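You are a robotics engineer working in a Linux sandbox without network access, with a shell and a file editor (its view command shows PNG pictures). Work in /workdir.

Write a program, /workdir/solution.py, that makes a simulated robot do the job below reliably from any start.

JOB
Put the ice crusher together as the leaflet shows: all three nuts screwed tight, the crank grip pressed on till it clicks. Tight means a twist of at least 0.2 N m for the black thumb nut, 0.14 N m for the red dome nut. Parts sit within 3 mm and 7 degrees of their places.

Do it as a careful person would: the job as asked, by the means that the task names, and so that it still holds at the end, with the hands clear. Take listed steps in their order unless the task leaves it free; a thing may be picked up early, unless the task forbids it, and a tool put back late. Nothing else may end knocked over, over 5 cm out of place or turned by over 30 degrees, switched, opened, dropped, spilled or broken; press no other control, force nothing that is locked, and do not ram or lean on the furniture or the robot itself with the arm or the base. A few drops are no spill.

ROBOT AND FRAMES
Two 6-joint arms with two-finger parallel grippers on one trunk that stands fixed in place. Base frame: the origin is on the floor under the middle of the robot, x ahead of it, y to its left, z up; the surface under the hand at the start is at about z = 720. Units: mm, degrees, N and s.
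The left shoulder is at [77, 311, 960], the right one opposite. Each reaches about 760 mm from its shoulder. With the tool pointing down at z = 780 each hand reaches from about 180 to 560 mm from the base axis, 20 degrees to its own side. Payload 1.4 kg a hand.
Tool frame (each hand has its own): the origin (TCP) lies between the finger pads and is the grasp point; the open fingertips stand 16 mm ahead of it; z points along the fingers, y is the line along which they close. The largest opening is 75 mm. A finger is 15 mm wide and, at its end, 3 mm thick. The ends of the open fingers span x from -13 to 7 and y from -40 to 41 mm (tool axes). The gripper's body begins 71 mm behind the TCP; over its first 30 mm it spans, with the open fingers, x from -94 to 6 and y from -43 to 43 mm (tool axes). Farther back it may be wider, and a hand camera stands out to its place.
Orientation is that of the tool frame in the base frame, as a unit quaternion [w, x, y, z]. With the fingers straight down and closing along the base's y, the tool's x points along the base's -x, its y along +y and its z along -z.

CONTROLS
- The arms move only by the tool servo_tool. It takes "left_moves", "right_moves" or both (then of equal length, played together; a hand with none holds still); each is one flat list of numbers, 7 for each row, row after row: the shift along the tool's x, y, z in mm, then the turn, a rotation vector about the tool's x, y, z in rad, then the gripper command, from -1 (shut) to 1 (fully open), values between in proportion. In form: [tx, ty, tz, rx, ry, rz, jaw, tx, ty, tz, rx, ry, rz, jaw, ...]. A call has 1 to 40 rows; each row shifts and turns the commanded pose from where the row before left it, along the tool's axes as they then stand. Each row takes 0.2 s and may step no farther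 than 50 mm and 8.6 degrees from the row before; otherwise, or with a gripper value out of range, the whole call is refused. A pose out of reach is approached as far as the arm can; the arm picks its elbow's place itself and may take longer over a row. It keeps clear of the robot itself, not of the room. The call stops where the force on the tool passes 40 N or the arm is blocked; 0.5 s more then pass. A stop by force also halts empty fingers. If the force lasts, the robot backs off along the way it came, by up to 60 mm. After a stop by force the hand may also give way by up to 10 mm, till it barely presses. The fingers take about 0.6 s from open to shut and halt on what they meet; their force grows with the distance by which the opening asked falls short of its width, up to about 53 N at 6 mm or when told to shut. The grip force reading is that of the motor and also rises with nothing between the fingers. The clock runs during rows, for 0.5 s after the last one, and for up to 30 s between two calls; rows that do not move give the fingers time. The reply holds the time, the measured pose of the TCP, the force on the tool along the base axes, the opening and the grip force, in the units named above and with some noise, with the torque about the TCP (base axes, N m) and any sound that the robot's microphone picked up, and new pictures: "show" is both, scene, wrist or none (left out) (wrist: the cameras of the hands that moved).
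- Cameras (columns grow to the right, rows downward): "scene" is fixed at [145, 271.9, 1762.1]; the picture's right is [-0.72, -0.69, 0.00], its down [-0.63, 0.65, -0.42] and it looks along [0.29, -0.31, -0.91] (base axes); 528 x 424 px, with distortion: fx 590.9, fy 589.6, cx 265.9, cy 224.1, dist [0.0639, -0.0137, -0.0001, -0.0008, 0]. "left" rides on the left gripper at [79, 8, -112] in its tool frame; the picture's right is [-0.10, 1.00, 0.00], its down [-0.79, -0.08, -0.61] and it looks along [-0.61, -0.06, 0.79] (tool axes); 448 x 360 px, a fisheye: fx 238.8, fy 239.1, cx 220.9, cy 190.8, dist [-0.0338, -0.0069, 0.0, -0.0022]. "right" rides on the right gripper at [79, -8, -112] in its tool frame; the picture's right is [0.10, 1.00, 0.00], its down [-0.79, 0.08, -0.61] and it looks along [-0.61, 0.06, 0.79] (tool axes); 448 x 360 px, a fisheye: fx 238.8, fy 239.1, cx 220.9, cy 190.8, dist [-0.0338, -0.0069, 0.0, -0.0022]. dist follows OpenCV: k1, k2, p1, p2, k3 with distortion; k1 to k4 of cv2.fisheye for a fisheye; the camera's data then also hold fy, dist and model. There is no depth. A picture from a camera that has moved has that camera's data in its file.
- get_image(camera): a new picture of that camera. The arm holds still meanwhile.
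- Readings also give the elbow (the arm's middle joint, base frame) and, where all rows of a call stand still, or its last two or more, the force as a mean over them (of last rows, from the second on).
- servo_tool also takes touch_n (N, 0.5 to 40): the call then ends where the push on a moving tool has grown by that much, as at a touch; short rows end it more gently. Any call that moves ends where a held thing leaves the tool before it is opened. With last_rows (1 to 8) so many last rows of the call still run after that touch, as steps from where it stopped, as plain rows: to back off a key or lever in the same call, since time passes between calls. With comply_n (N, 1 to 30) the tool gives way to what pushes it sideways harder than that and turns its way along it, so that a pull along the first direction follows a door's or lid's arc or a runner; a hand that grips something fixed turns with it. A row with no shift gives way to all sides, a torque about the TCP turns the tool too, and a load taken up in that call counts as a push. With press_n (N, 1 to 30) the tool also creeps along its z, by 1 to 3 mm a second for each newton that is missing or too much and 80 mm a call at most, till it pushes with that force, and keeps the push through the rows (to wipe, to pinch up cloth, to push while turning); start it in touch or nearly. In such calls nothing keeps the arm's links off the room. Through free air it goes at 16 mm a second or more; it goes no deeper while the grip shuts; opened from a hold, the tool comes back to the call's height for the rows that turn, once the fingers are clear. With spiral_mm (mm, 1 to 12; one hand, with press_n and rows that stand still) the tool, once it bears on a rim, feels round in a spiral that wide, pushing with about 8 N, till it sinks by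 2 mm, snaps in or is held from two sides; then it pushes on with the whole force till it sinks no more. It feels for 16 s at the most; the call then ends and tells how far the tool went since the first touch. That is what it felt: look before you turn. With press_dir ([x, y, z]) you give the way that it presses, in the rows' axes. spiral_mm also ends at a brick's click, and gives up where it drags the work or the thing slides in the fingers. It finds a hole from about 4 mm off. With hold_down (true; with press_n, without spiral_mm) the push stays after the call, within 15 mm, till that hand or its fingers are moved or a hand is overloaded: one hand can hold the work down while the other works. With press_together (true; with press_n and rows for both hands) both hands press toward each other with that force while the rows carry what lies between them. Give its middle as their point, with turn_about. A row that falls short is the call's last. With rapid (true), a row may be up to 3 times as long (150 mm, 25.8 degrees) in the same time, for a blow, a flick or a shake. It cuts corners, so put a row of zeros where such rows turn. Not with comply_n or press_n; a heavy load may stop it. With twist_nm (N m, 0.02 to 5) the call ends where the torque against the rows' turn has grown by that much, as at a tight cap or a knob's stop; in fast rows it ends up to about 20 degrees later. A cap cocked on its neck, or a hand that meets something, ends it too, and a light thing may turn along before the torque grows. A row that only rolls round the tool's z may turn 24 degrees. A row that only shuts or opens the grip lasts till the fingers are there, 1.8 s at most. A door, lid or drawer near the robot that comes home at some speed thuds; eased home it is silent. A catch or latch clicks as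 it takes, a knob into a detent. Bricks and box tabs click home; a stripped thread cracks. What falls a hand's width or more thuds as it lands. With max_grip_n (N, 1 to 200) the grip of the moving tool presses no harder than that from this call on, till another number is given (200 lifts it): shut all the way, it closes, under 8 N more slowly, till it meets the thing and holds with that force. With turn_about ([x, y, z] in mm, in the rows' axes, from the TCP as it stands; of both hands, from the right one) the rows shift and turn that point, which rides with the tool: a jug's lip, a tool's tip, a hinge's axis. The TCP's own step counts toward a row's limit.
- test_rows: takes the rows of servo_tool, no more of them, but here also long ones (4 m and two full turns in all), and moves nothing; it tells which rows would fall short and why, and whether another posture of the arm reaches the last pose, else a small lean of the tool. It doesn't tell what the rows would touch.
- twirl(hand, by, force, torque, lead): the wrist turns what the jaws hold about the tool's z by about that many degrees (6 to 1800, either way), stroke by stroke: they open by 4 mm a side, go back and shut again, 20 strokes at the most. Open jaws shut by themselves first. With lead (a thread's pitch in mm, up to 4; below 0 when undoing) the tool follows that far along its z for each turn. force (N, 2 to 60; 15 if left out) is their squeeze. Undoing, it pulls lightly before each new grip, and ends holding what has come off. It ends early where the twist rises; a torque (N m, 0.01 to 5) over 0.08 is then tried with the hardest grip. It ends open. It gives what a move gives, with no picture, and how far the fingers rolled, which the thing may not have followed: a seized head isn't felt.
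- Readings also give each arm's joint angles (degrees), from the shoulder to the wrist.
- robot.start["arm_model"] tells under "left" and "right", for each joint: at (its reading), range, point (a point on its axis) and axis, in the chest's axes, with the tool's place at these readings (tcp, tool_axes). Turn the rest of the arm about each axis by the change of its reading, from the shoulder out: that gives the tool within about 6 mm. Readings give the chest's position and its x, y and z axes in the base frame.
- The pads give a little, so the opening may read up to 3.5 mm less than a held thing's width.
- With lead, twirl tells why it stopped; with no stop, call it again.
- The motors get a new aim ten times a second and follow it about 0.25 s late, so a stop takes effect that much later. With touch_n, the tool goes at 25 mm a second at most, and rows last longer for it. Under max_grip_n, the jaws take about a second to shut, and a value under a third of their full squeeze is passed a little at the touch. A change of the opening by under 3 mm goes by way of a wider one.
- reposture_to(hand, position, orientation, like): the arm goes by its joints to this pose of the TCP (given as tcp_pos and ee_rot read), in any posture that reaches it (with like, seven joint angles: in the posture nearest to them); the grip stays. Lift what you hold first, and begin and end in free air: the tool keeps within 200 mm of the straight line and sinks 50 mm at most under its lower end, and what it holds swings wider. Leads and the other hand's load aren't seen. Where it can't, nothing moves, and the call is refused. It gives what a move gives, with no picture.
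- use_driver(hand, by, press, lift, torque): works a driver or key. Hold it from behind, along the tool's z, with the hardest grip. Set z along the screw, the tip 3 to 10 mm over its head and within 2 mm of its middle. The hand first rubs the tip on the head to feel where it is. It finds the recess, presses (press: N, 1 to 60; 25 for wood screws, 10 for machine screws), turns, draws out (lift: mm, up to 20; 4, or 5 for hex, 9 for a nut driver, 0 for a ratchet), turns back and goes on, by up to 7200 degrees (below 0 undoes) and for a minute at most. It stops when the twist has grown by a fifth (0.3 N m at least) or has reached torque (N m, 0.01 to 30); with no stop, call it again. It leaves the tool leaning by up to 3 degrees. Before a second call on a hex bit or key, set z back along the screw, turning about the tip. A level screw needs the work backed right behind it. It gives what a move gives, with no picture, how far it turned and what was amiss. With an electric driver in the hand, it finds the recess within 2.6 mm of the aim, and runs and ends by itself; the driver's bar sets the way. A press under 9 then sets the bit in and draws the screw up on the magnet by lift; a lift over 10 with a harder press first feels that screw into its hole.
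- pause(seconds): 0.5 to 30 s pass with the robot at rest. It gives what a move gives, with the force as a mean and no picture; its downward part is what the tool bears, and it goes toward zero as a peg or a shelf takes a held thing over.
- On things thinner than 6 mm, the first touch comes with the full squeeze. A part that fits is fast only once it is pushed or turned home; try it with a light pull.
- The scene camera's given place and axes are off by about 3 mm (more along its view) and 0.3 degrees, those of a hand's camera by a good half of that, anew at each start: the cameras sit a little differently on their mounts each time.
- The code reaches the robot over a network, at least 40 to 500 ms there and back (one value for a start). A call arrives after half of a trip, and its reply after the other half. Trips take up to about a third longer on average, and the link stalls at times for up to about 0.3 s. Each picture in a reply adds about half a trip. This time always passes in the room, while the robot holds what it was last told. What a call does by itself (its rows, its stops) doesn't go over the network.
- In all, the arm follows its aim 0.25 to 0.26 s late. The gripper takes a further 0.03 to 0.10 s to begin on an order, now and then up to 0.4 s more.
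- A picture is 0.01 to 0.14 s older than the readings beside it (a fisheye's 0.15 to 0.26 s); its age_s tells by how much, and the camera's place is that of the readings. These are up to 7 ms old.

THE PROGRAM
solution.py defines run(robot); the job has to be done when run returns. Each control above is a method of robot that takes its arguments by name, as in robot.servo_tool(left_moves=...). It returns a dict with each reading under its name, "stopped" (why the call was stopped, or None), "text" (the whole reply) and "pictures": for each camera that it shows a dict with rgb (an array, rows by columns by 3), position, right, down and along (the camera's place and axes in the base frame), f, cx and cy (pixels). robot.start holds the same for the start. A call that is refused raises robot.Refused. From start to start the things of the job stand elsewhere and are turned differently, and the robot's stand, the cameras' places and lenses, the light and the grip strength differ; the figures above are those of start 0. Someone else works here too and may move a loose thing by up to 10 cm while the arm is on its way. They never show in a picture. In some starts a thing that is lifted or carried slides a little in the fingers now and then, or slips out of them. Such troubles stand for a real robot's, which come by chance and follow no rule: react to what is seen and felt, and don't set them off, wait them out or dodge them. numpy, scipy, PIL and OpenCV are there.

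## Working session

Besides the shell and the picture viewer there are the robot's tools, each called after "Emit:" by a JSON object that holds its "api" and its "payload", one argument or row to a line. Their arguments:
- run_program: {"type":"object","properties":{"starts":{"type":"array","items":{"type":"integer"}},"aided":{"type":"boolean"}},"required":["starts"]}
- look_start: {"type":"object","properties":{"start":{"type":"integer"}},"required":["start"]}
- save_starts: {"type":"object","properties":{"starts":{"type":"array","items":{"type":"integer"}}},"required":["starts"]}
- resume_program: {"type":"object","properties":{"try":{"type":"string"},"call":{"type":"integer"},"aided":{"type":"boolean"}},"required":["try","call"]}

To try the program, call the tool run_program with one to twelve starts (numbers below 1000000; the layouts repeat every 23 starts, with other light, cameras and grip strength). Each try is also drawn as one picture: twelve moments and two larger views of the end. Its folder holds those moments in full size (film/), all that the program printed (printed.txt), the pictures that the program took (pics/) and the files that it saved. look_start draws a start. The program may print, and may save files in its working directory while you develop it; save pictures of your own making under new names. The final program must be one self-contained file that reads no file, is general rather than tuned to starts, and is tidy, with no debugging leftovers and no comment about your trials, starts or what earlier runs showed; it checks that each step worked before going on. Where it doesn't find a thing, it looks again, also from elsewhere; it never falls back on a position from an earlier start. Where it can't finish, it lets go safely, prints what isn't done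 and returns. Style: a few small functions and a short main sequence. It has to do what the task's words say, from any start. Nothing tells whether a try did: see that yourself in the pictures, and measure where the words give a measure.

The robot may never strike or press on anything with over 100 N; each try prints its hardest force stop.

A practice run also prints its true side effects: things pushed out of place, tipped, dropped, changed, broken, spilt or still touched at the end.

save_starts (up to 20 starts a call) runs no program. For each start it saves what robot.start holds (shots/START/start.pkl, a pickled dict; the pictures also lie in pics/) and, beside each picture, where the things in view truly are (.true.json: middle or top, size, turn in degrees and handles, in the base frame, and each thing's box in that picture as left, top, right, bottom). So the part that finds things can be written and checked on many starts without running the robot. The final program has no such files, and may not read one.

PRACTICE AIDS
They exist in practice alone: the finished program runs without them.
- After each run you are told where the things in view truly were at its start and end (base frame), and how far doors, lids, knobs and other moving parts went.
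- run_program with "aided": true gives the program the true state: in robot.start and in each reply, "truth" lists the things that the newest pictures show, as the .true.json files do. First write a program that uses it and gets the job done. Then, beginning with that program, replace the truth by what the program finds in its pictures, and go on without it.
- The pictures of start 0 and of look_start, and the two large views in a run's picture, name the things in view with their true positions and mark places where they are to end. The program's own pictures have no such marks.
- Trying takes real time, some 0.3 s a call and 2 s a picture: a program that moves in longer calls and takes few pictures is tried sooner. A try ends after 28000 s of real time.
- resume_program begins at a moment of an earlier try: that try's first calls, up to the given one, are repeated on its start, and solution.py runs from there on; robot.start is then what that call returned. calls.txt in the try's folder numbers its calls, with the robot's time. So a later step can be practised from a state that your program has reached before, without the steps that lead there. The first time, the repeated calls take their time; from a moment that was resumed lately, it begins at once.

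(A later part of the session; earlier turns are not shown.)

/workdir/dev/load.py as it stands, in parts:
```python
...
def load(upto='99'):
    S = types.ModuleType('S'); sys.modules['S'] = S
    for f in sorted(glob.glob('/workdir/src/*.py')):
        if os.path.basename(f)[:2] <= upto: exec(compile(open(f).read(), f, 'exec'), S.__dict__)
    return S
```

```bash
cd /workdir; cat src/70_hands*
```

```text
# ---------------------------------------------------------------- taking parts and laying them down

SURE = .16                              # the least support for a thing that is really there


def glance(bench, arm, part):
    """Measures a part's pose afresh."""
    view = bench.look(arm, part)
    if support([view], part) < SURE:
        raise Setback(f'the {part.name} is not where it should be')
    if part.parent is None:
        bench.lay(part, part.T, view.camera.T[:3, 3])


def holds(arm, part):
    width = span(part, inv(part.T) @ arm.hand.T)
    return max(width - 6, .3) < arm.width < width + 4


def grasp(bench, arm, part, pinch, lift):
    """Comes down from so high and pinches a part."""
    arm.set_jaw(span(part, pinch) + 26)
    bench.visit(arm, withdrawn(part.T @ pinch, lift))
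    glance(bench, arm, part)
    arm.go(withdrawn(part.T @ pinch, 14), within=2.5)
    glance(bench, arm, part)
    arm.go(part.T @ pinch, 6, within=2)
    arm.open_to(0)
    if not holds(arm, part):
        raise Setback(f'the fingers missed the {part.name}')


def take(bench, arm, part, pinch):
    """Pinches a part and lifts it."""
    lift = HOVER if part.parent is None else KINDS[part.name].clear + 20
    grasp(bench, arm, part, pinch, lift)
    miss, across = to_twist(inv(arm.hand.T) @ part.T @ pinch), np.cross([0, 1, 0], pinch[2, :3])
    miss[1], miss[3:] = 0, miss[3:] - across * (across @ miss[3:])      # the pads centre it and square it up
    part.put(from_twist(miss) @ inv(pinch), arm.hand, IN_HAND)
    arm.load = part
    if not arm.go(raised(arm.hand.T, lift)) or not holds(arm, part):
        raise Setback(f'the {part.name} did not come up')
    glance(bench, arm, part)
    part.put(part.local, arm.hand, IN_HAND)


def let_go(arm, up):
    """Opens the fingers and draws them away."""
    arm.open_to(arm.width + 16)
    arm.load = None
    arm.go(withdrawn(arm.hand.T, up))


def set_down(bench, arm, T):
    """Lays the held part down where it touches the table with the hand at T."""
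    part = arm.load
    bench.travel(arm, raised(T, 30))
    bench.look(arm, part)
    skin = moved(T @ part.local, part.skin)
    T = raised(T, (bench.ground(skin) - skin[:, 2]).max())
    arm.go(raised(T, 6), within=3)
    arm.go(T, 3, free=False)
    bench.lay(part, settled(part))
    let_go(arm, HOVER)
    part.info = firmness(5, 5, 1, 1, 1, 8)
    glance(bench, arm, part)


def settled(part):
    """The pose into which a part tips when it is let go: on its foot, on its side or on its head."""
    axis, tilt = part.T[:3, 2], tilt_of(part.T)
    by = (90 * round(tilt / 90) - tilt) * unit(np.cross(UP, axis))
    middle = moved(part.T, part.middle)
    return from_twist(np.r_[middle, by]) @ shift(*-middle) @ part.T


def put_aside(bench, arm):
    """Sets the held part down, as upright as may be, where there is room."""
    part, rests = arm.load, Rests(bench, arm.load)
    for tilt, spot in itertools.product((0, 90, 180), rests.spots):
        cost, T = rests.choose(arm, inv(part.local), spot, tilt)
        if cost < 8:
            return set_down(bench, arm, T)
    raise Setback(f'there is no room to lay the {part.name} down')


def relocate(bench, part, goals=()):
    """Lays a part down at a handier place, and nearer to upright if it has fallen."""
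    plan = choose_detour(bench, part, goals)
    if not plan:
        raise Setback(f'no hand can take the {part.name}')
    take(bench, plan[0], part, plan[1])
    set_down(bench, plan[0], plan[2])


def fetch(bench, part, goals):
    """Gets a part into a hand, by way of the table if it must be turned or passed over; gives the hand and the goal."""
    for _ in range(5):
        plan = choose(bench, part, goals)
        if plan:
            take(bench, plan[0], part, plan[1])
            return plan[0], plan[2]
        relocate(bench, part, goals)
    raise Setback(f'no hand can take the {part.name} to its place')


# ---------------------------------------------------------------- fitting parts

PUSH = 2.2
ASIDES = ((0, 0), (0, 0), (-1.3, 0), (1.3, 0), (0, 0), (0, 1.3), (0, -1.3), (-2.6, 0), (2.6, 0), (0, 0))
MOUTHS = {'housing': [(-STUD, 0, 22), (STUD, 0, 22)], 'hopper': [(-STUD, 0, 0), (STUD, 0, 0)]}


def zigzag(sway, roll=0):
    """Swings of the wrist's joints that rub a part sideways over a rim."""
    swing, time = np.zeros((27, 6)), np.arange(1, 25) * 2 * np.pi
    swing[:24, 4], swing[:24, 5] = np.linspace(.6, 1, 24) * sway * np.sin(time / 8), roll * np.sin(time / 12)
    return swing


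class Fitting:
    """A held part on its way to its seat."""

    def __init__(self, bench, arm, seat):
        self.bench, self.arm, self.part, self.seat = bench, arm, arm.load, seat
        self.kind, self.mouths = KINDS[self.part.name], np.array(MOUTHS.get(self.part.name, [(0, 0, 0)]), float)
        self.short, self.rim = self.part.name == 'dome', -np.inf
        self.unfelt = len(self.mouths) == 1 and self.part.name not in ('dome', 'grip')

    def over(self, rise):
        """The hand's pose with the part so far over its seat."""
        return raised(self.seat.T, rise) @ inv(self.part.local)

    def misses(self):
        """From the part's holes to where they belong."""
        return moved(self.seat.T, self.mouths) - moved(self.part.T, self.mouths)

    def rise(self):
        return -self.misses()[:, 2].min()

    def astray(self):
        return np.hypot(*self.misses()[:, :2].T).max()

    def look(self):
        view = watch(self.bench, self.arm, self.seat, self.part)
        if not holds(self.arm, self.part) or support([view], self.part) < SURE * .7:
            raise Setback(f'the {self.part.name} has slipped')
        return view

    def approach(self):
        self.bench.travel(self.arm, self.over(self.kind.clear + 22))
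        view = self.look()
        if self.kind.clear > self.kind.entry + 15:
            self.arm.go(self.over(self.kind.clear + 10), 8, within=2)
        return view

    def hover(self):
        self.arm.go(self.over(self.kind.entry + 6), 8, within=2)
        self.arm.anchor()
        return self.look()

    def align(self, aside):
        """Brings the holes over their places, but so many mm outward and sideways."""
        offset = (spin(2, self.arm.q[0]) @ shift(*aside))[:3, 3]
        for _ in range(5):
            if np.hypot(*(self.misses() + offset)[:, :2].T).max() > .6:
                self.arm.nudge(moved(self.part.T, self.mouths), self.misses() + offset)

    def touch(self):
        """A picture hardly tells how far off the part is; but now it bears on a rim of known height."""
        ray = unit(self.part.T[:3, 3] - self.arm.camera.T[:3, 3])
        slide = ray * np.clip((self.kind.entry - .2 - self.rise()) * ray[2] / (ray[2] ** 2 + .15), -4, 4)
        own, self.unfelt = np.r_[ray @ self.part.T[:3, :3], 0, 0, 0], False
        self.part.put(inv(self.arm.hand.T) @ shift(*slide) @ self.part.T, self.arm.hand, IN_HAND + 2 * np.outer(own, own))

    def sunk(self):
        """Whether the part has gone on; if it seems so, it must also go deeper."""
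        if self.rise() < self.kind.entry - 1.5:
            self.arm.lean(min(self.rise() - self.kind.release, 5), PUSH + 1)
        height = forward(self.arm.q)[2, 3]
        self.rim = max(self.rim, height)
        return self.astray() < 4 and (self.rise() < self.kind.entry - 3.5 or self.short and height < self.rim - 1.7)

    def peck(self, aside, roll=0):
        """One try at setting the part on; it is lifted again if that fails."""
        self.align(aside)
        self.arm.lean(self.rise() - self.kind.entry, PUSH)
        if self.sunk():
            return True
        self.look()
        if self.unfelt and self.rise() > self.kind.entry - 2.5:
            self.touch()
        if self.astray() < 2.5:
            self.arm.lean(0, PUSH, zigzag(2, roll))
            if self.sunk():
                return True
        self.arm.hoist(self.kind.entry + 4 - self.rise())
        if not 0 < self.rise() - self.kind.entry < 10 or self.astray() > 7:
            self.hover()
        return False

    def enter(self):
        """A part that goes on only a short way first feels for the height of the rim."""
        self.hover()
        if not any(self.peck(aside) for aside in ((0, 4.5),) * self.short + ASIDES):
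            raise Setback(f'the {self.part.name} does not go on')

    def lower(self):
        for _ in range(3):
            self.arm.go(self.over(self.kind.release - 2), 5, free=False)
            if self.rise() < self.kind.release + 2.5:
                break
            self.arm.lean(0, PUSH + 1, zigzag(2))

    def release(self, rise=0):
        """Lets go, and checks that the part then sits so far over its seat."""
        self.part.put(raised(self.seat.local, rise), self.seat.parent, SEATED)
        let_go(self.arm, max(50, self.kind.clear - self.kind.release + 15))
        check_seat(self.bench, self.arm, self.part, self.seat, rise)


def watch(bench, arm, seat, part):
    """Measures the assembly under a seat, and the part that belongs there."""
    stand = bench.part('stand')
    view = bench.look(arm, *seat.parent.chain(), part)
    if support([view], *[b for b in bench.parts if stand in b.chain()]) < SURE:
        raise Setback('the stand is not where it should be')
    stand.belief = stand.local
    if seat.parent.info is SWIVELS:
        crank = seat.parent
        crank.belief = shift(z=KINDS['crank'].seat) @ spin(2, heading(crank.local[:2, 0])) @ spin(1, 2.3)
    return view


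def check_seat(bench, arm, part, seat, rise=0, slack=2.2):
    """Makes sure that a part sits so far over its seat; else it is noted where it hangs, or as lost."""
    crank = part.name == 'crank'
    for attempt in range(arm is None, 3):
        if attempt:
            arm, T = choose_view(bench, moved(seat.T, part.middle * 1.6 * UP), [arm] if arm else bench.arms, attempt - 1)
            bench.visit(arm, T)
        part.put(raised(seat.local, rise) @ spin(1, 4 * crank), seat.parent, firmness(.7, .7, 3, 2, 2, 3 + 4 * crank))
        view = watch(bench, arm, seat, part)
        off = to_twist(inv(part.belief) @ part.local)
        if support([view], part) > SURE and abs(off[2]) < slack and np.hypot(*off[3:5]) < 5:
            return part.put(turned(part.belief, off[5]), seat.parent, SWIVELS if crank else SEATED)
    poses = []
    for height in np.arange(0, KINDS[part.name].entry + 3, 6):
        part.put(raised(seat.local, height), seat.parent, firmness(2, 2, 3, 5, 5, 5))
        sweep([view], part, [part])
        fit([view], [part], [part], (4, 2))
        poses.append((support([view], part), part.local))
    found, local = max(poses, key=lambda pair: pair[0])
    part.put(local, seat.parent, LEANING) if found > SURE else part.put(seat.T)
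    raise Setback(f'the {part.name} does not sit right')


def hex_corners(view, rotor):
    """For each heading from 0 to 59 degrees: how clearly the rotor's hexagon shows an edge there."""
    toward = heading(view.camera.T[:3, 3] - rotor.T[:3, 3])
    angles = (toward + wrap(np.arange(60) - toward, 60) + np.array([-7, 7])[:, None, None]) * DEG
    points = np.stack(np.broadcast_arrays(7.8 * np.cos(angles), 7.8 * np.sin(angles), np.arange(89.5, 96)[:, None]), -1)
    before, after = np.median(lookup(view.rgb, view.project(points + rotor.T[:3, 3])), axis=1)
    return np.linalg.norm(after - before, axis=1)


def engage(fitting, view):
    """Sets the crank on the rotor's hexagon, and then turns it along the stand."""
    seat, rotor, arm = fitting.seat, fitting.seat.parent, fitting.arm
    straight, corners = seat.local, hex_corners(view, rotor) + hex_corners(fitting.hover(), rotor)
    phase = corners.argmax() + 30 - heading(seat.T[:2, 0])
    for trial in (0, 0, 10, -10, 20, -20, 30, 0):
        seat.local = straight @ spin(2, wrap(phase + trial, 60))
        fitting.hover()
        if any(fitting.peck(aside, 4) for aside in ASIDES[:3]):
            fitting.lower()
            seat.local = straight
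            arm.go(fitting.over(0), 3, free=False)
            return
    raise Setback('the crank does not go on')


def press(fitting):
    """Pushes the grip down till it has clicked, and leaves the crank along the stand."""
    arm, crank = fitting.arm, fitting.seat.parent
    fitting.lower()
    for force in range(6, 22, 3):
        arm.bear(force)
        if arm.clicked:
            break
    arm.bear(0)
    if not arm.clicked:
        raise Setback('the grip does not click')
    fitting.look()
    askew = wrap(heading(crank.T[:2, 0]) - heading(fitting.bench.part('stand').T[:2, 0]), 180)
    if abs(askew) > 3:
        crank.put(turned(crank.belief, -askew), crank.parent, SWIVELS)
        arm.go(fitting.over(0), 3, free=False)


# ---------------------------------------------------------------- screwing

TIGHT = {'nut': .34, 'dome': .24}       # N m beyond the joints' friction, with a margin


class Screwing:
    """A hand that turns a nut down its thread, stroke by stroke."""

    def __init__(self, bench, nut, seat):
        self.bench, self.nut, self.seat, self.idle = bench, nut, seat, [.08]
        plan = choose_strokes(bench, nut, shift(*seat.T[:3, 3]))
        if not plan:
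            raise Setback(f'no hand can turn the {nut.name}')
        self.arm, self.pinch, self.first, self.last = plan
        self.opening = KINDS[nut.name].width + 12

    def hold(self, angle, rise=0):
        return shift(*self.seat.T[:2, 3], self.nut.T[2, 3] + rise) @ spin(2, angle) @ self.pinch

    def swing(self, start, end, rise, **options):
        angles = np.linspace(start, end, int(abs(end - start) / 7.5) + 2)[1:]
        return self.arm.follow([self.arm.model.joints_for(self.hold(a, rise)) for a in angles], **options)

    def measure(self):
        self.nut.put(shift(*self.seat.local[:2, 3], self.nut.local[2, 3]), self.seat.parent, firmness(.5, .5, 1.5, 1, 1, 3))
        if support([watch(self.bench, self.arm, self.seat, self.nut)], self.nut) < SURE * .7:
            self.nut.put(self.nut.T)
            raise Setback(f'the {self.nut.name} has come off')
        self.nut.local[2, 3] = np.clip(self.nut.local[2, 3], self.seat.local[2, 3], self.seat.local[2, 3] + 8)

    def reach(self):
        self.arm.set_jaw(self.opening)
        self.bench.visit(self.arm, self.hold(self.first, 30))
        self.measure()

    def grip(self, force):
        self.arm.go(self.hold(self.first, 1.5), 6, within=2)
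        self.arm.open_to(0, force)

    def go_back(self):
        """Lets go and swings to where a stroke begins."""
        self.arm.open_to(self.opening)
        turn = heading((self.arm.hand.T @ inv(self.pinch))[:2, 0])
        middle = (self.first + self.last) / 2
        self.swing(middle + wrap(turn - middle), self.first, 2)
        self.arm.anchor()

    def stroke(self):
        """A light stroke; tells whether the nut ran free all the way."""
        self.grip(15)
        free = self.swing(self.first, self.last, 0, free=False, twist_nm=.12)
        self.idle += [self.arm.twist] * free
        return free

    def wring(self):
        """A slow and firm stroke; tells whether the nut got tight."""
        self.grip(40)
        wanted = TIGHT[self.nut.name] + np.clip(np.median(self.idle), 0, .2)
        for angle in np.arange(self.first - 4, max(self.last, self.first - 90), -4):
            self.arm.follow([self.arm.model.joints_for(self.hold(angle, 1))], free=False)
            if self.arm.twist > wanted:
                self.arm.send([self.arm.q])
                return True
        return False

    def run(self):
        self.reach()
        for count in range(1, int(4500 / (self.first - self.last))):
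            free = self.stroke()
            self.go_back()
            if not free:
                if self.wring():
                    let_go(self.arm, 50)
                    return check_seat(self.bench, self.arm, self.nut, self.seat)
                self.go_back()
            if count % 3 == 0 or not free:
                self.measure()
        raise Setback(f'the {self.nut.name} does not get tight')
```

```bash
cd /workdir; cat src/80_find* src/90_main*
```

```text
# ---------------------------------------------------------------- finding things

LAYERS = np.array([3, 7, 11, 15, 20, 26, 32, 38, 48, 58, 68, 82, 96, 112])
PLAIN = .25                             # the least support for a thing that is newly found
WINGED = ('board', 'stand', 'housing', 'hopper', 'crank')
FALLS = {'nut': (90, 180), 'dome': (90, 180), 'cup': (90,), 'bush': (90,), 'ring': (90,), 'rotor': (90,), 'grip': (90,)}
EASIEST_FIRST = ('stand', 'housing', 'lid', 'hopper', 'bush', 'dome', 'grip', 'nut', 'ring', 'cup', 'crank', 'rotor')
Find = collections.namedtuple('Find', 'support T edges score')


class Lattice:
    """Points over the table, and how well some views agree on a material at them, apart from the known parts."""

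    def __init__(self, bench, views, half=(470, 240), step=4):
        self.views, self.frame, self.step, self.maps = views, bench.board.T, step, {}
        self.floor = moved(self.frame, np.mgrid[-half[0]:half[0]:step, -half[1]:half[1]:step, :1][..., 0].transpose(1, 2, 0))
        self.floor[..., 2] = bench.ground(self.floor.reshape(-1, 3)).reshape(self.floor.shape[:2])
        self.shown = [np.float32(view.usable & ~view.covered(bench.known, 1)) for view in views]
        self.table = (self.agreement('wood', 0) > .4).sum(0) > 15 if bench.board.info is not None else True

    def agreement(self, look, layer):
        if (look, layer) not in self.maps:
            total, count = np.log(.1), 1
            for view, shown in zip(self.views, self.shown):
                pixels = view.project(self.floor + LAYERS[layer] * UP)
                weight = 2 * lookup(shown, pixels)
                total, count = total + weight * lookup(view.materials[look], pixels), count + weight
            self.maps[look, layer] = np.exp(total / count)
        return self.maps[look, layer]

    def match(self, skins, turn):
        """For each place: how much better a body, so turned, agrees with the views than the space around it does."""
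        skins = [(look, moved(turn, skin)) for look, skin in skins]
        reach, score = int(max(abs(skin[:, :2]).max() for _, skin in skins) / self.step) + 5, 0
        shapes = {look: np.zeros((len(LAYERS), 2 * reach + 1, 2 * reach + 1), bool) for look, _ in skins}
        for look, skin in skins:
            i, j = (skin[:, :2] / self.step + reach).round().astype(int).T
            shapes[look][abs(skin[:, 2:] - LAYERS).argmin(1), i, j] = True
        solid = np.any(list(shapes.values()), axis=0)
        halo = ndimage.maximum_filter(solid, (1, 7, 7)) & ~ndimage.maximum_filter(solid, 3)
        for look, shape in shapes.items():
            for k in np.flatnonzero(shape.any((1, 2))):
                kernel = shape[k] - halo[k] * min(shape[k].sum() / halo[k].sum().clip(1), 1.)
                score = score + cv2.filter2D(self.agreement(look, k), -1, kernel, borderType=cv2.BORDER_REPLICATE)
        return score / solid.sum()

    def candidates(self, body, tilt, count):
        """The likeliest poses of a body whose axis is tilted so far, each with its score."""
        skins = [(s.look, s.skin(self.step * .7)) for s in body.solids if s.look in TINTS]
        lying = spin(1, tilt) @ shift(*-body.middle)
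        lying = raised(lying, -moved(lying, body.skin)[:, 2].min())
        yaws = range(0, 360 if body.name == 'crank' or tilt == 90 else 180 if body.name in WINGED else 1, 20 if tilt else 6)
        turns = [spin(2, yaw) @ lying for yaw in yaws]
        scores = np.array([self.match(skins, turn) for turn in turns])
        best = scores.max(0) * (np.maximum.accumulate(np.atleast_1d(self.table)))
        peaks = sorted(np.argwhere(best == ndimage.maximum_filter(best, 9)), key=lambda cell: -best[tuple(cell)])
        return [(best[i, j], pose(self.floor[i, j], self.frame[:3, :3]) @ turns[scores[:, i, j].argmax()])
                for i, j in peaks[:count]]


def leanings(bench, part, T):
    """The ways in which a part at about this pose may rest: flat, or leaning on the board's edge."""
    skin = moved(T, part.skin)
    out = moved(inv(bench.board.T), skin.mean(0))[:2] / [299, 149]
    axis = bench.board.T[:3, :3] @ np.cross(UP, np.r_[np.sign(out) * (abs(out) == abs(out).max()), 0])
    for lean in (0, 12, 24) if np.ptp(bench.ground(skin)) and part.name != 'stand' else (0,):
        leant = from_twist(np.r_[skin.mean(0), lean * axis]) @ shift(*-skin.mean(0)) @ T
        points = moved(leant, part.skin)
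        yield raised(leant, (bench.ground(points) - points[:, 2]).max())


def verify(bench, views, part, T, score):
    """Fits a part to the nearest views from a first guess."""
    middle = moved(T, part.middle)
    views = [view for view in views if view.holds(view.project(middle[None]))[0]]
    views = sorted(views, key=lambda view: np.linalg.norm(view.camera.T[:3, 3] - middle))[:4]
    own = adjoint(inv(T) @ shift(*middle))
    part.put(T, None, np.linalg.inv(own @ np.diag([4, 4, 1, 3, 3, 6]) ** 2 @ own.T))
    for view in views:
        view.bodies = [bench.board, *bench.known]
    fit(views, [part], [part], (5, 3, 2))
    return Find(support(views, part), part.local, (evidence(views, part) - .25).sum(), score)


def detect(bench, views, part):
    """Looks for a part all over some views; tells whether it is found."""
    before = part.T
    part.put(before)
    lattice, tilts = Lattice(bench, views), (0, *FALLS.get(part.name, ()))
    guesses = [guess for tilt in tilts for guess in lattice.candidates(part, tilt, 3 if tilt else 7)]
    least = .35 * max(score for score, _ in guesses)
    finds = [verify(bench, views, part, trial, score)
             for score, T in guesses if score >= least for trial in leanings(bench, part, T)]
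    bench.results = finds
    best = max(finds, key=lambda find: find.support + find.score / 2, default=None)
    if best is None or best.support < PLAIN:
        part.put(before)
        return False
    rivals = [find for find in finds if np.linalg.norm(moved(find.T - best.T, part.middle)) < 12]
    bench.lay(part, max(rivals, key=lambda find: find.edges).T)
    return True


def overview(bench):
    """Views from high up, which need nothing to be known."""
    views = []
    for arm in bench.arms:
        for turn, reach in ((15, 270), (-35, 340)):
            bench.visit(arm, arm.model.shoulder @ spin(2, turn * arm.sign) @ shift(reach, 0, 15) @ aimed(0, 0))
            view = bench.shoot(arm)
            fit([view], [arm.camera], arm.fingers, (4, 2))
            views.append(view.freeze(arm, bench.chest))
    return views


def find_board(bench, views):
    """Finds the board, and by it the true poses from which the views were taken."""
    bench.board.put(shift(430, 0, TABLE) @ spin(2, -90))
    T = Lattice(bench, views, (750, 380), 8).candidates(bench.board, 0, 1)[0][1]
    T = pose((*T[:2, 3], TABLE), T[:3, :3]) @ spin(2, 180 * (T[:2, 1] @ T[:2, 3] < 0))
    free, results = [bench.board] + [view.camera.parent for view in views], []
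    for along in (0, -35, 35, -70, 70):
        bench.board.put(T @ shift(along), None, firmness(40, 40, .05, .05, .05, 8))
        for view, hand in zip(views, free[1:]):
            view.bodies, hand.local = [bench.board], hand.belief
        for reaches in ((12, 8, 5), (8, 5, 3, 2)):
            for view, hand in zip(views, free[1:]):
                sweep([view], hand)
            fit(views, free, None, reaches)
        results.append((support(views, bench.board), [body.local for body in free]))
    found, poses = max(results, key=lambda result: result[0])
    for body, local in zip(free, poses):
        body.local = local
    if found < .3:
        raise Setback('the board is nowhere to be seen')


def look_over(bench, points, skip=0, distances=(230, 270)):
    """Views onto some points of the table."""
    views, plans = [], []
    for point in points:
        with contextlib.suppress(Setback):
            plans.append(choose_view(bench, point, bench.arms, skip, distances))
    for arm, T in sorted(plans, key=lambda plan: plan[0].sign):
        with contextlib.suppress(Setback):
            bench.visit(arm, T)
            views.append(bench.look(arm).freeze(arm, bench.chest))
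    return views


def all_over(bench):
    return moved(bench.board.T, np.array(list(itertools.product((-230, 0, 230), (-100, 100), [0]))))


def make_sure(bench, views, part):
    """Which way up a nut or a fallen part lies shows only from close by; tells whether it is still found."""
    if part.name != 'nut' and tilt_of(part.T) < 45:
        return True
    return detect(bench, views + look_over(bench, [moved(part.T, part.middle)], 0, (45, 80, 130, 200)), part)


def search(bench, part):
    """Finds a part that is not where it was: nearby at first, then all over the table."""
    near, views = np.r_[part.T[:2, 3], BOARD + 70 * (part.name == 'stand')], []
    part.put(part.T)
    for attempt in range(4):
        around = near + np.array([(0, 0, 0), (-50, 80, 0), (-50, -80, 0)])
        views += look_over(bench, all_over(bench) if attempt % 2 else around, attempt // 2)
        if views and detect(bench, views, part) and make_sure(bench, views, part):
            return
    raise Setback(f'the {part.name} is nowhere to be seen')


def survey(bench):
    """Finds the board and the stand from high up, and then all the parts from nearer."""
    views = overview(bench)
    find_board(bench, views)
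    for part in bench.parts:
        part.put(bench.board.T)
    detect(bench, views, bench.part('stand'))
    views += look_over(bench, all_over(bench))
    parts = sorted(bench.parts, key=lambda part: EASIEST_FIRST.index(part.name))
    for part in parts:
        detect(bench, views, part)
    for part in parts:
        if part not in bench.known or not make_sure(bench, views, part):
            with contextlib.suppress(Setback):
                search(bench, part)
# ---------------------------------------------------------------- the job

def drag(bench, stand, berth):
    """Pulls the stand over the board by one of its posts."""
    plan = choose(bench, stand, [berth])
    if not plan:
        raise Setback('no hand can pull the stand nearer')
    arm, pinch, _ = plan
    grasp(bench, arm, stand, pinch, 25)
    held = inv(stand.T) @ arm.hand.T
    arm.follow([arm.model.joints_for(T @ held) for T in glide(stand.T, berth, 5)], free=False)
    stand.put(flattened(arm.hand.T @ inv(held)), None, firmness(5, 5, .05, .05, .05, 8))
    let_go(arm, 30)
    glance(bench, arm, stand)


def flattened(T):
    return shift(*T[:2, 3], BOARD) @ spin(2, heading(T[:2, 0]))


def draw_near(bench, stand):
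    """Brings a stand that is too far off within reach, after clearing its way."""
    for _ in range(3):
        if handy(bench, stand.T, 548):
            return
        berth, blocking = choose_berth(bench, stand)
        bench.kept_free = [moved(T, stand.solids[0].skin(15)) for T in glide(stand.T, berth, 20)]
        for part in blocking:
            relocate(bench, part)
        drag(bench, stand, berth)
        bench.kept_free = []


def prepare(bench):
    """Gets the stand ready, and fetches the parts out from behind it."""
    draw_near(bench, bench.part('stand'))
    for part in barred(bench):
        if choose_detour(bench, part, ()):
            relocate(bench, part)


def mount(bench, part, seat):
    """Takes a part to its seat and sets it on."""
    turns = (0, 180) if part.name in ('housing', 'hopper', 'crank') else TURNS
    arm, goal = fetch(bench, part, [pose(seat.T[:3, 3], bench.part('stand').T[:3, :3]) @ spin(2, a) for a in turns])
    seat.local = seat.local @ spin(2, heading((inv(seat.T) @ goal)[:2, 0]))
    fitting, arm.clicked = Fitting(bench, arm, seat), False
    view = fitting.approach()
    if part.name == 'crank':
        engage(fitting, view)
    else:
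        fitting.enter()
        press(fitting) if part.name == 'grip' else fitting.lower()
    fitting.release(KINDS[part.name].release if part.name in TIGHT else 0)


def back_off(bench, arm):
    """Draws a hand up out of whatever it was doing; it keeps only what it really holds."""
    if arm.load and not holds(arm, arm.load):
        arm.load.put(arm.load.T)
        arm.load = None
    if arm.load:
        near = np.hypot(*(arm.load.T - bench.part('stand').T)[:2, 3]) < 100
        top = max(moved(part.T, part.skin)[:, 2].max() for part in bench.known if not bench.holder(part))
        arm.go(raised(arm.hand.T, max((top if near else BOARD) + 15 - arm.load.T[2, 3], 5)), 8)
    elif Room(bench).gap(hand_hulls(arm, arm.width), arm.hand.T, 25) < 25:
        arm.open_to(min(75, arm.width + 14))
        arm.go(withdrawn(arm.hand.T, 50))
    arm.anchor()


def recheck(bench, part):
    """Looks at a loose part, and searches for it if it has gone."""
    if part in bench.known:
        with contextlib.suppress(Setback):
            arm, T = choose_view(bench, moved(part.T, part.middle), bench.arms, 0, (170, 240))
            bench.visit(arm, T)
            return glance(bench, arm, part)
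    search(bench, part)


def recover(bench, part, seat):
    """Frees the hands after a setback, and finds out where the stand and the part now are."""
    for arm in bench.arms:
        back_off(bench, arm)
        if arm.load:
            put_aside(bench, arm)
    recheck(bench, bench.part('stand'))
    if not seated(part) and np.hypot(*(part.T - seat.T)[:2, 3]) < 25:
        thread = KINDS[part.name].release / 2 * (part.name in TIGHT)
        with contextlib.suppress(Setback):
            check_seat(bench, None, part, seat, thread, thread + 2.2)
    if part.parent is None:
        recheck(bench, part)


def seated(part):
    return part.parent is not None and part.info is not LEANING


def install(bench, name, x):
    """Carries out one step of the leaflet, with fresh tries after setbacks."""
    seat = Body('seat', local=shift(x, 0, KINDS[name].seat), parent=bench.part(KINDS[name].base))
    part = min((part for part in bench.parts if part.name == name and part.parent is None),
               key=lambda part: np.linalg.norm(part.T - seat.T))
    for attempt in range(7):
        try:
            if attempt or part not in bench.known:
                recover(bench, part, seat)
            if name == 'cup':
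                prepare(bench)
            if not seated(part):
                mount(bench, part, seat)
            if name in TIGHT:
                Screwing(bench, part, seat).run()
            return
        except Setback as trouble:
            print(f'Setback: {trouble}.')
    raise Setback(f'the {name} could not be fitted')


def stand_clear(bench):
    """Lays down what a hand still holds and takes both hands away."""
    for arm in bench.arms:
        with contextlib.suppress(Setback, bench.robot.Refused):
            back_off(bench, arm)
            if arm.load:
                put_aside(bench, arm)
        with contextlib.suppress(Setback, bench.robot.Refused):
            bench.park(arm)


def run(robot):
    bench, steps = Bench(robot), list(STEPS)
    try:
        survey(bench)
        while steps:
            install(bench, *steps[0])
            steps.pop(0)
        print('The ice crusher is put together.')
    except (Setback, robot.Refused) as trouble:
        print(f'Stopped: {trouble}. Not done: {", ".join(name for name, _ in steps)}.')
    stand_clear(bench)
```

```bash
cd /workdir; cat dev/harness.py dev/tr.py dev/ed.py dev/load.py dev/last.sh dev/plan.py dev/top.py; cat solution.py
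```

```text
import sys, pickle, time, json, os
sys.path.insert(0,'/workdir/dev')
from load import *
S=load(); globals().update({k:v for k,v in S.__dict__.items() if not k.startswith('__')})
class Logged:
    def __init__(s,robot): s.r=robot; s.log=[]; s.start=robot.start; s.Refused=robot.Refused; s.n=0
    def __getattr__(s,name):
        f=getattr(s.r,name)
        def g(**kw):
            t=time.time(); rep=f(**kw); s.n+=1; lean=dict(rep)
            if name=='get_image': lean['pictures']={c:{k:v for k,v in p.items() if k!='rgb'} for c,p in rep['pictures'].items()}; lean['text']=''
            s.log.append(dict(call=name,n=s.n,kw={k:v for k,v in kw.items() if 'moves' not in k},rep=lean,real=time.time()-t)); return rep
        return g
    def save(s): pickle.dump(s.log,open('log.pkl','wb'))
def extra(rep):
    skip = ('tcp_pos', 'ee_rot', 'contact_force', 'moment', 'width', 'grip_force', 'joint angles', 'elbow', 'chest', 'joints allow', 'time_s', 'truth')
    return [l for l in rep['text'].split('\n') if not any(k in l.split(':')[0] for k in skip)]
import viz
NAMES={'crusher stand':'stand','steel catch cup':'cup','red mill housing':'housing','brass bush':'bush','toothed ring':'ring','toothed rotor':'rotor','white hopper':'hopper','blue hopper lid':'lid','crank arm':'crank','black thumb nut':'nut','red dome nut':'dome','black crank grip':'grip','crusher parts board':'board'}
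MID=dict(stand=73.5,cup=34,housing=63,bush=6,ring=19.5,rotor=49,hopper=25,lid=12,crank=11,nut=7.5,dome=10,grip=17,board=4.5)
def truth_of(n):
    out=[]
    for k in range(n%23,40,23):
        for c in ('scene','left','right'):
            for t in json.load(open(f'/workdir/shots/{k}/pics/000_{c}.true.json'))['things']:
                if t['name'] in NAMES and not any(o['name']==t['name'] and np.allclose(o['centre'],t['centre'],atol=3) for o in out): out.append(t)
    return out
def true_pose(t):
    g=NAMES[t['name']]; return shift(*t['centre'])@spin(2,t['yaw'])@shift(-31.5*(g=='crank'),0,-MID[g])
def from_truth(bench,n=0):
    for t in truth_of(n):
        g=NAMES[t['name']]; T=true_pose(t); T[2,3]=720 if abs(T[2,3]-720)<2 else 729 if abs(T[2,3]-729)<2 else T[2,3]
        if g=='crank' and n==0: T=pickle.load(open('/workdir/tmp/hands0.pkl','rb'))['crank']
        if g=='board': bench.board.put(T,None,FLAT)
        else: next(p for p in bench.parts if p.name==g and p.info is None).put(T,None,FLAT)
def part(bench,name,k=0): return [p for p in bench.parts if p.name==name][k]
def checkpoint(bench,name,**more):
    r=bench.robot
    for o in [bench]+bench.arms: o.robot=None
    pickle.dump((bench,more),open(f'ck_{name}.pkl','wb'))
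    for o in [bench]+bench.arms: o.robot=r
    print('CHECKPOINT',name,'call',r.n)
def restore(robot,run,name):
    bench,more=pickle.load(open(f'/workdir/runs/{run}/ck_{name}.pkl','rb'))
    for p in bench.parts:
        if p.info is not None and np.array_equal(p.info,getattr(S,'SEATED',0)): p.info=S.SEATED
    for o in [bench]+bench.arms: o.robot=robot
    bench.more=more
    return bench
def snap(view,name,bodies=None):
    os.makedirs('ov',exist_ok=True); cv2.imwrite(f'ov/{name}.png',viz.draw(S,view,bodies,2,text=name))
def begin(robot,n=0):
    import builtins; f=open('dev.txt','w',1); sys.stdout=f; r=Logged(robot); r.n=n; return r
def tell(a,tag):
    print('%-10s t %.1f'%(tag,a.reply['time_s']),'p',a.hand.T[:3,3].round(1),'lead',(a.command-a.q).round(1),'F',a.force,'w',a.width,a.reply[a.side+'_grip_force'],a.reply['stopped'] or '',*extra(a.reply))
def truth_rel(rep,*names):
    T=rep.get('truth') or []
    for t in T:
        if NAMES.get(t['name']) in names: print('   truth',NAMES[t['name']],t['centre'],'yaw',t['yaw'],'tilt',t['tilt'],t['foot_top_z'])
"""wraps the program's functions with terse logging"""
from harness import *
import functools
def truth_for(b,p):
    for e in b.robot.log[::-1]:
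        if e['call']=='get_image':
            c=moved(p.T,np.array([31.5*(p.name=='crank'),0,MID[p.name]])); ts=[t for t in e['rep'].get('truth') or [] if NAMES.get(t['name'])==p.name]
            if not ts: return None,None
            t=min(ts,key=lambda t:np.linalg.norm(t['centre']-c)); return t,c-t['centre']
def f1(v): return '['+' '.join('%.1f'%x for x in np.ravel(v))+']'
def wrap_(owner,name,before=None,after=None):
    f=getattr(owner,name)
    @functools.wraps(f)
    def g(*a,**k):
        if before: before(*a,**k)
        r=f(*a,**k)
        if after: after(r,*a,**k)
        return r
    setattr(owner,name,g)
def now(b): return 'c%d t%.0f'%(b.robot.n,max(a.reply['time_s'] for a in b.arms))
def after_look(v,b,arm,*subs):
    who=sys._getframe(2).f_code.co_name
    if who=='watch': who=sys._getframe(3).f_code.co_name+'<'+sys._getframe(4).f_code.co_name
    s='  look %s %s %s'%(now(b),who,arm.side[0])
    if subs:
        p=subs[-1]; t,e=truth_for(b,p); ray=unit(p.T[:3,3]-v.camera.T[:3,3])
        s+=' %s sup %.2f d%s'%(p.name,support([v],p),f1(to_twist(inv(p.belief)@p.local)))
        if t: s+=' err%s tilt %d/%.0f'%(f1(e),t['tilt'],tilt_of(p.T))+(' yaw %.0f'%wrap(heading(p.T[:2,0])-t['yaw'],180) if p.name in('housing','hopper','crank') else '')
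        if len(subs)>1: st=b.part('stand'); s+=' st %.2f'%support([v],*[x for x in b.parts if st in x.chain()]); t,e=truth_for(b,st); s+=f1(e[:2]) if t else ''
    print(s)
    b.robot.log[-1]['state']=dict(n=b.robot.n,who=who,cam=v.camera.T,hand=arm.hand.T,width=arm.width,side=arm.side,board=b.board.T,parts=[(p.name,p.T,bool(b.holder(p))) for p in b.known],sub=b.known.index(subs[-1]) if subs and subs[-1] in b.known else None)
wrap_(S.Bench,'look',None,after_look)
def after_send(r,arm,*a,**k):
    x=[l[:110] for l in extra(arm.reply) if 'mean force' not in l and 'stops so far' not in l and 'torque grew' not in l]
    if x: print('  !',sys._getframe(2).f_code.co_name,'c%d'%arm.robot.n,*x)
wrap_(S.Arm,'send',None,after_send)
wrap_(S,'take',lambda b,arm,p,G: print(' take',p.name,now(b),arm.side,'pitch %.0f'%(180-tilt_of(G)),'at',f1(p.T[:3,3]),'q',arm.model.joints_for(p.T@G).round()),lambda r,b,arm,p,G: print('  width',arm.width))
wrap_(S.Fitting,'approach',None,lambda r,f: print('  q',f.arm.q.round()))
def after_lean(r,arm,drop,push,swing=None):
    f=sys._getframe(2).f_locals.get('self')
    if isinstance(f,S.Fitting): m=f.misses(); print('   %s %s rise %.1f'%('zig' if swing is not None else 'lean',f1(m[:,:2]),f.rise()-f.kind.entry))
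wrap_(S.Arm,'lean',None,after_lean)
wrap_(S.Fitting,'touch',None,lambda r,f: print('   touch',f1(f.misses()[:,:2])))
wrap_(S.Fitting,'lower',None,lambda r,f: print('   lowered %.1f'%f.rise()))
def after_bear(r,arm,push):
    f=sys._getframe(2).f_locals.get('fitting')
    if f: print('   bear',push,f1(f.misses()),'F',arm.force if hasattr(arm,'force') else arm.reply[arm.side+'_contact_force'])
wrap_(S.Arm,'bear',None,after_bear)
wrap_(S.Screwing,'reach',lambda s: print('  screw',s.arm.side,'pitch %.0f'%(180-tilt_of(s.pinch)),s.first,s.last))
wrap_(S.Screwing,'stroke',None,lambda r,s: print('   stroke',r,'M %.2f w %.1f'%(s.arm.twist,s.arm.width)))
def after_wring(r,s): print('   wring',r,now(s.bench),[e['rep'][s.arm.side+'_moment'][2] for e in s.bench.robot.log[-14:] if e['call']=='servo_tool'])
wrap_(S.Screwing,'wring',None,after_wring)
wrap_(S,'install',lambda b,name,x: print('==',name,now(b),'cpu %.0f'%time.process_time()))
def after_shoot(v,b,arm): b.robot.log[-1]['shot']=dict(q=arm.q,hand=arm.hand.T,info=arm.hand.info,mount=arm.camera.local,width=arm.width,side=arm.side)
wrap_(S.Bench,'shoot',None,after_shoot)
def port(old,robot):
    """a new Bench from an old checkpoint"""
    st=robot.start; robot.start=pickle.load(open('/workdir/shots/23/start.pkl','rb')); b=S.Bench(robot); robot.start=st; b.board.put(old.board.T,None,S.FLAT); m={}
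    for a,o in zip(b.arms,old.arms): a.model=o.model; a.camera.local=o.camera.local; a.friction=o.friction; a.command=o.command; a.jaw=o.jaw; a.read(robot.start); m[o.hand]=a.hand
    for p in old.parts: m[p]=Body(p.name,SHAPES[p.name]); b.parts.append(m[p])
    for p in old.parts:
        if p.parent is None: m[p].put(p.T,None,S.FLAT)
        elif p.parent.name=='hand': m[p].put(p.local,m[p.parent],S.IN_HAND); b.holder(m[p]).load=m[p]
    for p in old.parts:
        if p.parent is not None and p.parent.name=='stand':
            k=S.KINDS[p.name]; base=b.part(k.base); L=inv(base.T)@b.part('stand').T@p.belief; m[p].put(shift(L[0,3]*(p.name=='nut'),0,k.seat)@spin(2,heading(L[:2,0])),base,S.SEATED)
    return b
def sub(f,a,b):
    f='/workdir/'+f if '/' in f else [p for p in __import__('glob').glob('/workdir/src/*.py') if f in p][0]
    s=open(f).read(); assert s.count(a)==1,(f,s.count(a),a); open(f,'w').write(s.replace(a,b))
import glob, types, sys, pickle, numpy as np, os
os.environ.setdefault('OMP_NUM_THREADS', '1')
np.set_printoptions(precision=2, suppress=True, linewidth=200)
def source(upto='99'):
    return ''.join(open(f).read() for f in sorted(glob.glob('/workdir/src/*.py')) if os.path.basename(f)[:2] <= upto)
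def load(upto='99'):
    S = types.ModuleType('S'); sys.modules['S'] = S
    for f in sorted(glob.glob('/workdir/src/*.py')):
        if os.path.basename(f)[:2] <= upto: exec(compile(open(f).read(), f, 'exec'), S.__dict__)
    return S
#!/bin/bash
cd /workdir; d=$(ls -d runs/* | tail -1); echo $d; cut -c1-${1:-210} $d/dev.txt | tail -${2:-200}; grep -v '^$' $d/printed.txt | tail -8
"""offline run of the planner over layouts"""
import sys; sys.path.insert(0,'/workdir/dev')
from top import *
def f1(v): return '['+' '.join('%.0f'%x for x in np.ravel(v))+']'
def fake_take(b,arm,p,G):
    print(' %s:%s%.0f J3 %.0f'%(p.name,arm.side[0],180-tilt_of(G),arm.model.joints_for(p.T@G)[2]),end=''); p.put(inv(G),arm.hand,IN_HAND); arm.load=p
def fake_down(b,arm,T):
    p=arm.load; arm.hand.put(T); b.lay(p,settled(p)); arm.load=None; print(' DOWN',f1(p.T[:3,3]),'tilt %.0f'%tilt_of(p.T),end='')
def fake_drag(b,st,berth):
    pl=choose(b,st,[berth]); print(' DRAG',f1(berth[:2,3]),'%.0f'%heading(berth[:2,0]),pl and (pl[0].side,round(180-tilt_of(pl[1])),pl[0].model.joints_for(st.T@pl[1]).round(),pl[0].model.joints_for(berth@pl[1]).round())); st.put(berth,None,FLAT)
S.take,S.set_down,S.drag=fake_take,fake_down,fake_drag
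def go(n,spin_=0):
    b=bench_of(n); t0=time.process_time(); print('==',n,end='')
    for p in b.parts:
        if p.name not in WINGED: p.put(pose(p.T[:3,3],b.board.T[:3,:3]),None,FLAT)
    for t in truth_of(n):
        if t['tilt']>45:
            p=min(b.parts,key=lambda p:np.linalg.norm(p.T[:2,3]-t['centre'][:2])); b.lay(p,shift(*t['centre'])@spin(2,spin_ or {4:177,14:-66}.get(n,0))@spin(1,t['tilt'])@shift(z=-7.5))
    for name,x in STEPS:
        seat=Body('seat',local=shift(x,0,KINDS[name].seat),parent=b.part(KINDS[name].base))
        p=min((p for p in b.parts if p.name==name and p.parent is None),key=lambda p:np.linalg.norm(p.T-seat.T))
        try:
            if name=='cup': S.prepare(b)
            turns=(0,180) if name in('housing','hopper','crank') else TURNS
            arm,goal=S.fetch(b,p,[pose(seat.T[:3,3],b.part('stand').T[:3,:3])@spin(2,a) for a in turns])
            print('/%.0f'%arm.model.joints_for(raised(goal,KINDS[name].entry)@inv(p.local))[2],end=''); arm.load=None
            seat.local=seat.local@spin(2,heading((inv(seat.T)@goal)[:2,0]))
        except Setback as e: print(' !!',e,end='')
        p.put(seat.local,seat.parent,SEATED)
        if name in TIGHT:
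            s=choose_strokes(b,p,shift(*seat.T[:3,3])); print(' (%s%.0f %.0f)'%(s[0].side[0],180-tilt_of(s[1]),s[2]-s[3]) if s else ' !!NOSTROKE',end='')
    print(' cpu %.0f'%(time.process_time()-t0))
if __name__=='__main__':
    for n in sys.argv[1:]: go(int(n))
import sys; sys.path.insert(0,'/workdir/dev')
from harness import *
class Fake:
    class Refused(Exception): pass
    def __init__(s,n): s.start=pickle.load(open(f'/workdir/shots/{n}/start.pkl','rb')); s.n=0
def bench_of(n):
    b=Bench(Fake(n)); from_truth(b,n); return b
def top(b,text='',s=.62):
    im=np.full((500,500,3),235,np.uint8); P=lambda p: np.int32(np.c_[250-(p[:,1]-b.board.T[1,3]*.8)*s,500-(p[:,0]-20)*s])
    cv2.fillPoly(im,[cv2.convexHull(P(moved(b.board.T,b.board.skin)))],(190,180,170))
    for p in b.furniture+b.parts:
        for so in p.solids:
            cv2.fillPoly(im,[cv2.convexHull(P(moved(p.T,so.skin(4))))],LOOKS[so.look][0][::-1])
    for p in b.parts: cv2.putText(im,p.name,tuple(P(p.T[None,:3,3])[0]+[8,-8]),0,.4,(0,0,0),1)
    for y in (-300,300):
        for r in (520,600,680): cv2.circle(im,tuple(P(np.array([[60,y]]))[0]),int(r*s),(0,150,0),1)
    cv2.putText(im,str(text),(4,16),0,.6,(0,0,200),2); return im
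if __name__=='__main__':
    viz.sheet([top(bench_of(int(n)),n) for n in sys.argv[1:]],3)
import sys; sys.path.insert(0,'/workdir/dev')
from harness import *
def run(robot):
    robot=begin(robot); b=S.Bench(robot); rng=np.random.default_rng(1); out=[]
    for arm in b.arms:
        b.board.put(shift(422,14,720)@spin(2,-90),None,FLAT); b.park(arm)
    n=0
    while n<260:
        arm=b.arms[n%2]; y=rng.uniform(-120,250)*arm.sign if n<200 else rng.uniform(250,420)*arm.sign
        z=rng.choice([735,735,735,760,800]); yaw=rng.uniform(-150,150); pitch=rng.uniform(-45,52)
        P=lambda x: shift(x,y,z)@aimed(yaw,pitch); q=lambda x: backward(inv(arm.model.shoulder)@P(x))
        if min(leeway(q(x)) for x in (300,250,200,170))<2: continue
        n+=1; rows=[]; here=forward(arm.command)
        for there in [forward(a) for a in np.linspace(arm.command,q(300),5)[1:]]+[inv(arm.model.shoulder)@P(x) for x in np.arange(290,139,-5)]:
            s=to_twist(inv(here)@there); rows+=[*s[:3],*s[3:]*DEG,.3]; here=there
        r=robot.test_rows(**{arm.side+'_moves':rows})
        out.append(dict(side=arm.side,y=y,z=z,yaw=yaw,pitch=pitch,text=r['text'],free=[leeway(q(x)) for x in np.arange(290,139,-5)]))
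        if n<6: print(out[-1]['text'])
    pickle.dump(out,open('probe.pkl','wb'))
```

```bash
cd /workdir; python3 -c "
import pickle
P=pickle.load(open('runs/026_start23/probe.pkl','rb'))
print(len(P)); 
for p in P[:12]: print({k:v for k,v in p.items() if k!='free'})
"
```

```text
260
{'side': 'left', 'y': 69.37400113909499, 'z': np.int64(760), 'yaw': -106.75211618410988, 'pitch': 47.01899637231266, 'text': "left hand would fall short: row 18, 19, 20, 21, 22, 23, 24, 25, 26, 27, 28, 29, 30, 31, 32, 33, 34, 35 (row 18: the arm would meet the robot's body; short by 4.0 mm and 0.0 degrees; no clear posture reaches the last pose from here)"}
{'side': 'right', 'y': 4.622362756120381, 'z': np.int64(800), 'yaw': -23.0020653082273, 'pitch': 35.287151600582845, 'text': "right hand would fall short: row 4, 5, 6, 7, 8, 9, 10, 11, 12, 13, 14, 15, 16, 17, 18, 19, 20, 21, 22, 23, 24, 25, 26, 27, 28, 29, 30, 31, 32, 33, 34, 35 (row 4: the arm would meet the robot's body; short by 23.0 mm and 2.0 degrees; no clear posture reaches the last pose from here)"}
{'side': 'left', 'y': 31.403680456589683, 'z': np.int64(760), 'yaw': -141.7322660270795, 'pitch': 28.090771541456235, 'text': "left hand would fall short: row 15, 16, 17, 18, 19, 20, 21, 22, 23, 24, 25, 26, 27, 28, 29, 30, 31, 32, 33, 34, 35 (row 15: the arm would meet the robot's body; short by 6.0 mm and 0.0 degrees; no clear posture reaches the last pose from here)"}
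{'side': 'right', 'y': -148.17227808620743, 'z': np.int64(735), 'yaw': 12.368056664230267, 'pitch': -18.14155320759903, 'text': "right hand would fall short: row 31, 32, 33, 34, 35 (row 31: the arm would meet the robot's body; short by 4.0 mm and 0.0 degrees; no clear posture reaches the last pose from here; it does with the tool turned by [-3.0, 15.0, 0.0] degrees about the base axes)"}
{'side': 'left', 'y': 219.400150772634, 'z': np.int64(735), 'yaw': 8.576778978006502, 'pitch': -0.4444193601158375, 'text': "left hand would fall short: row 11, 12, 13, 14, 15, 16, 17, 18, 19, 20, 21, 22, 23, 24, 25, 26, 27, 28, 29, 30, 31, 32, 33, 34, 35 (row 11: the arm would meet the robot's body; short by 3.0 mm and 0.0 degrees; no clear posture reaches the last pose from here)"}
{'side': 'right', 'y': 96.93065571454602, 'z': np.int64(735), 'yaw': 42.398450741812496, 'pitch': 37.705385332623706, 'text': "right hand would fall short: row 11, 12, 13, 14, 15, 16, 17, 18, 19, 20, 21, 22, 23, 24, 25, 26, 27, 28, 29, 30, 31, 32, 33, 34, 35 (row 11: the arm would meet the robot's body; short by 7.0 mm and 0.0 degrees; no clear posture reaches the last pose from here)"}
{'side': 'left', 'y': 176.8747396197761, 'z': np.int64(760), 'yaw': -92.60282218283992, 'pitch': -37.08939611573927, 'text': "left hand would fall short: row 18, 19, 20, 21, 22, 23, 24, 25, 26, 27, 28, 29, 30, 31, 32, 33, 34, 35 (row 18: the arm would meet the robot's body; short by 5.0 mm and 0.0 degrees; no clear posture reaches the last pose from here)"}
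{'side': 'right', 'y': -196.43398048621594, 'z': np.int64(760), 'yaw': 112.96112892497416, 'pitch': 0.7752427778026529, 'text': "right hand would fall short: row 13, 14, 15, 16, 17, 18, 19, 20, 21, 22, 23, 24, 25, 26, 27, 28, 29, 30, 31, 32, 33, 34, 35 (row 13: the arm would meet the robot's body; short by 7.0 mm and 0.0 degrees; no clear posture reaches the last pose from here)"}
{'side': 'left', 'y': -18.602096212924238, 'z': np.int64(800), 'yaw': -147.87245141905012, 'pitch': 17.634926870769938, 'text': "left hand would fall short: row 18, 19, 20, 21, 22, 23, 24, 25, 26, 27, 28, 29, 30, 31, 32, 33, 34, 35 (row 18: the arm would meet the robot's body; short by 8.0 mm and 0.0 degrees; no clear posture reaches the last pose from here)"}
{'side': 'right', 'y': -146.36647189821645, 'z': np.int64(735), 'yaw': -65.43665179063736, 'pitch': -24.12383778519156, 'text': "right hand would fall short: row 22, 23, 24, 25, 26, 27, 28, 29, 30, 31, 32, 33, 34, 35 (row 22: the arm would meet the robot's body; short by 6.0 mm and 0.0 degrees; no clear posture reaches the last pose from here)"}
{'side': 'left', 'y': 98.11576297109781, 'z': np.int64(735), 'yaw': -142.65279675199105, 'pitch': 20.32560905383508, 'text': "left hand would fall short: row 13, 14, 15, 16, 17, 18, 19, 20, 21, 22, 23, 24, 25, 26, 27, 28, 29, 30, 31, 32, 33, 34, 35 (row 13: the arm would meet the robot's body; short by 5.0 mm and 0.0 degrees; no clear posture reaches the last pose from here)"}
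{'side': 'right', 'y': -220.06278926451432, 'z': np.int64(800), 'yaw': 115.65608001298403, 'pitch': 19.05447191049076, 'text': "right hand would fall short: row 17, 18, 19, 20, 21, 22, 23, 24, 25, 26, 27, 28, 29, 30, 31, 32, 33, 34, 35 (row 17: the arm would meet the robot's body; short by 3.0 mm and 0.0 degrees; no clear posture reaches the last pose from here)"}
```

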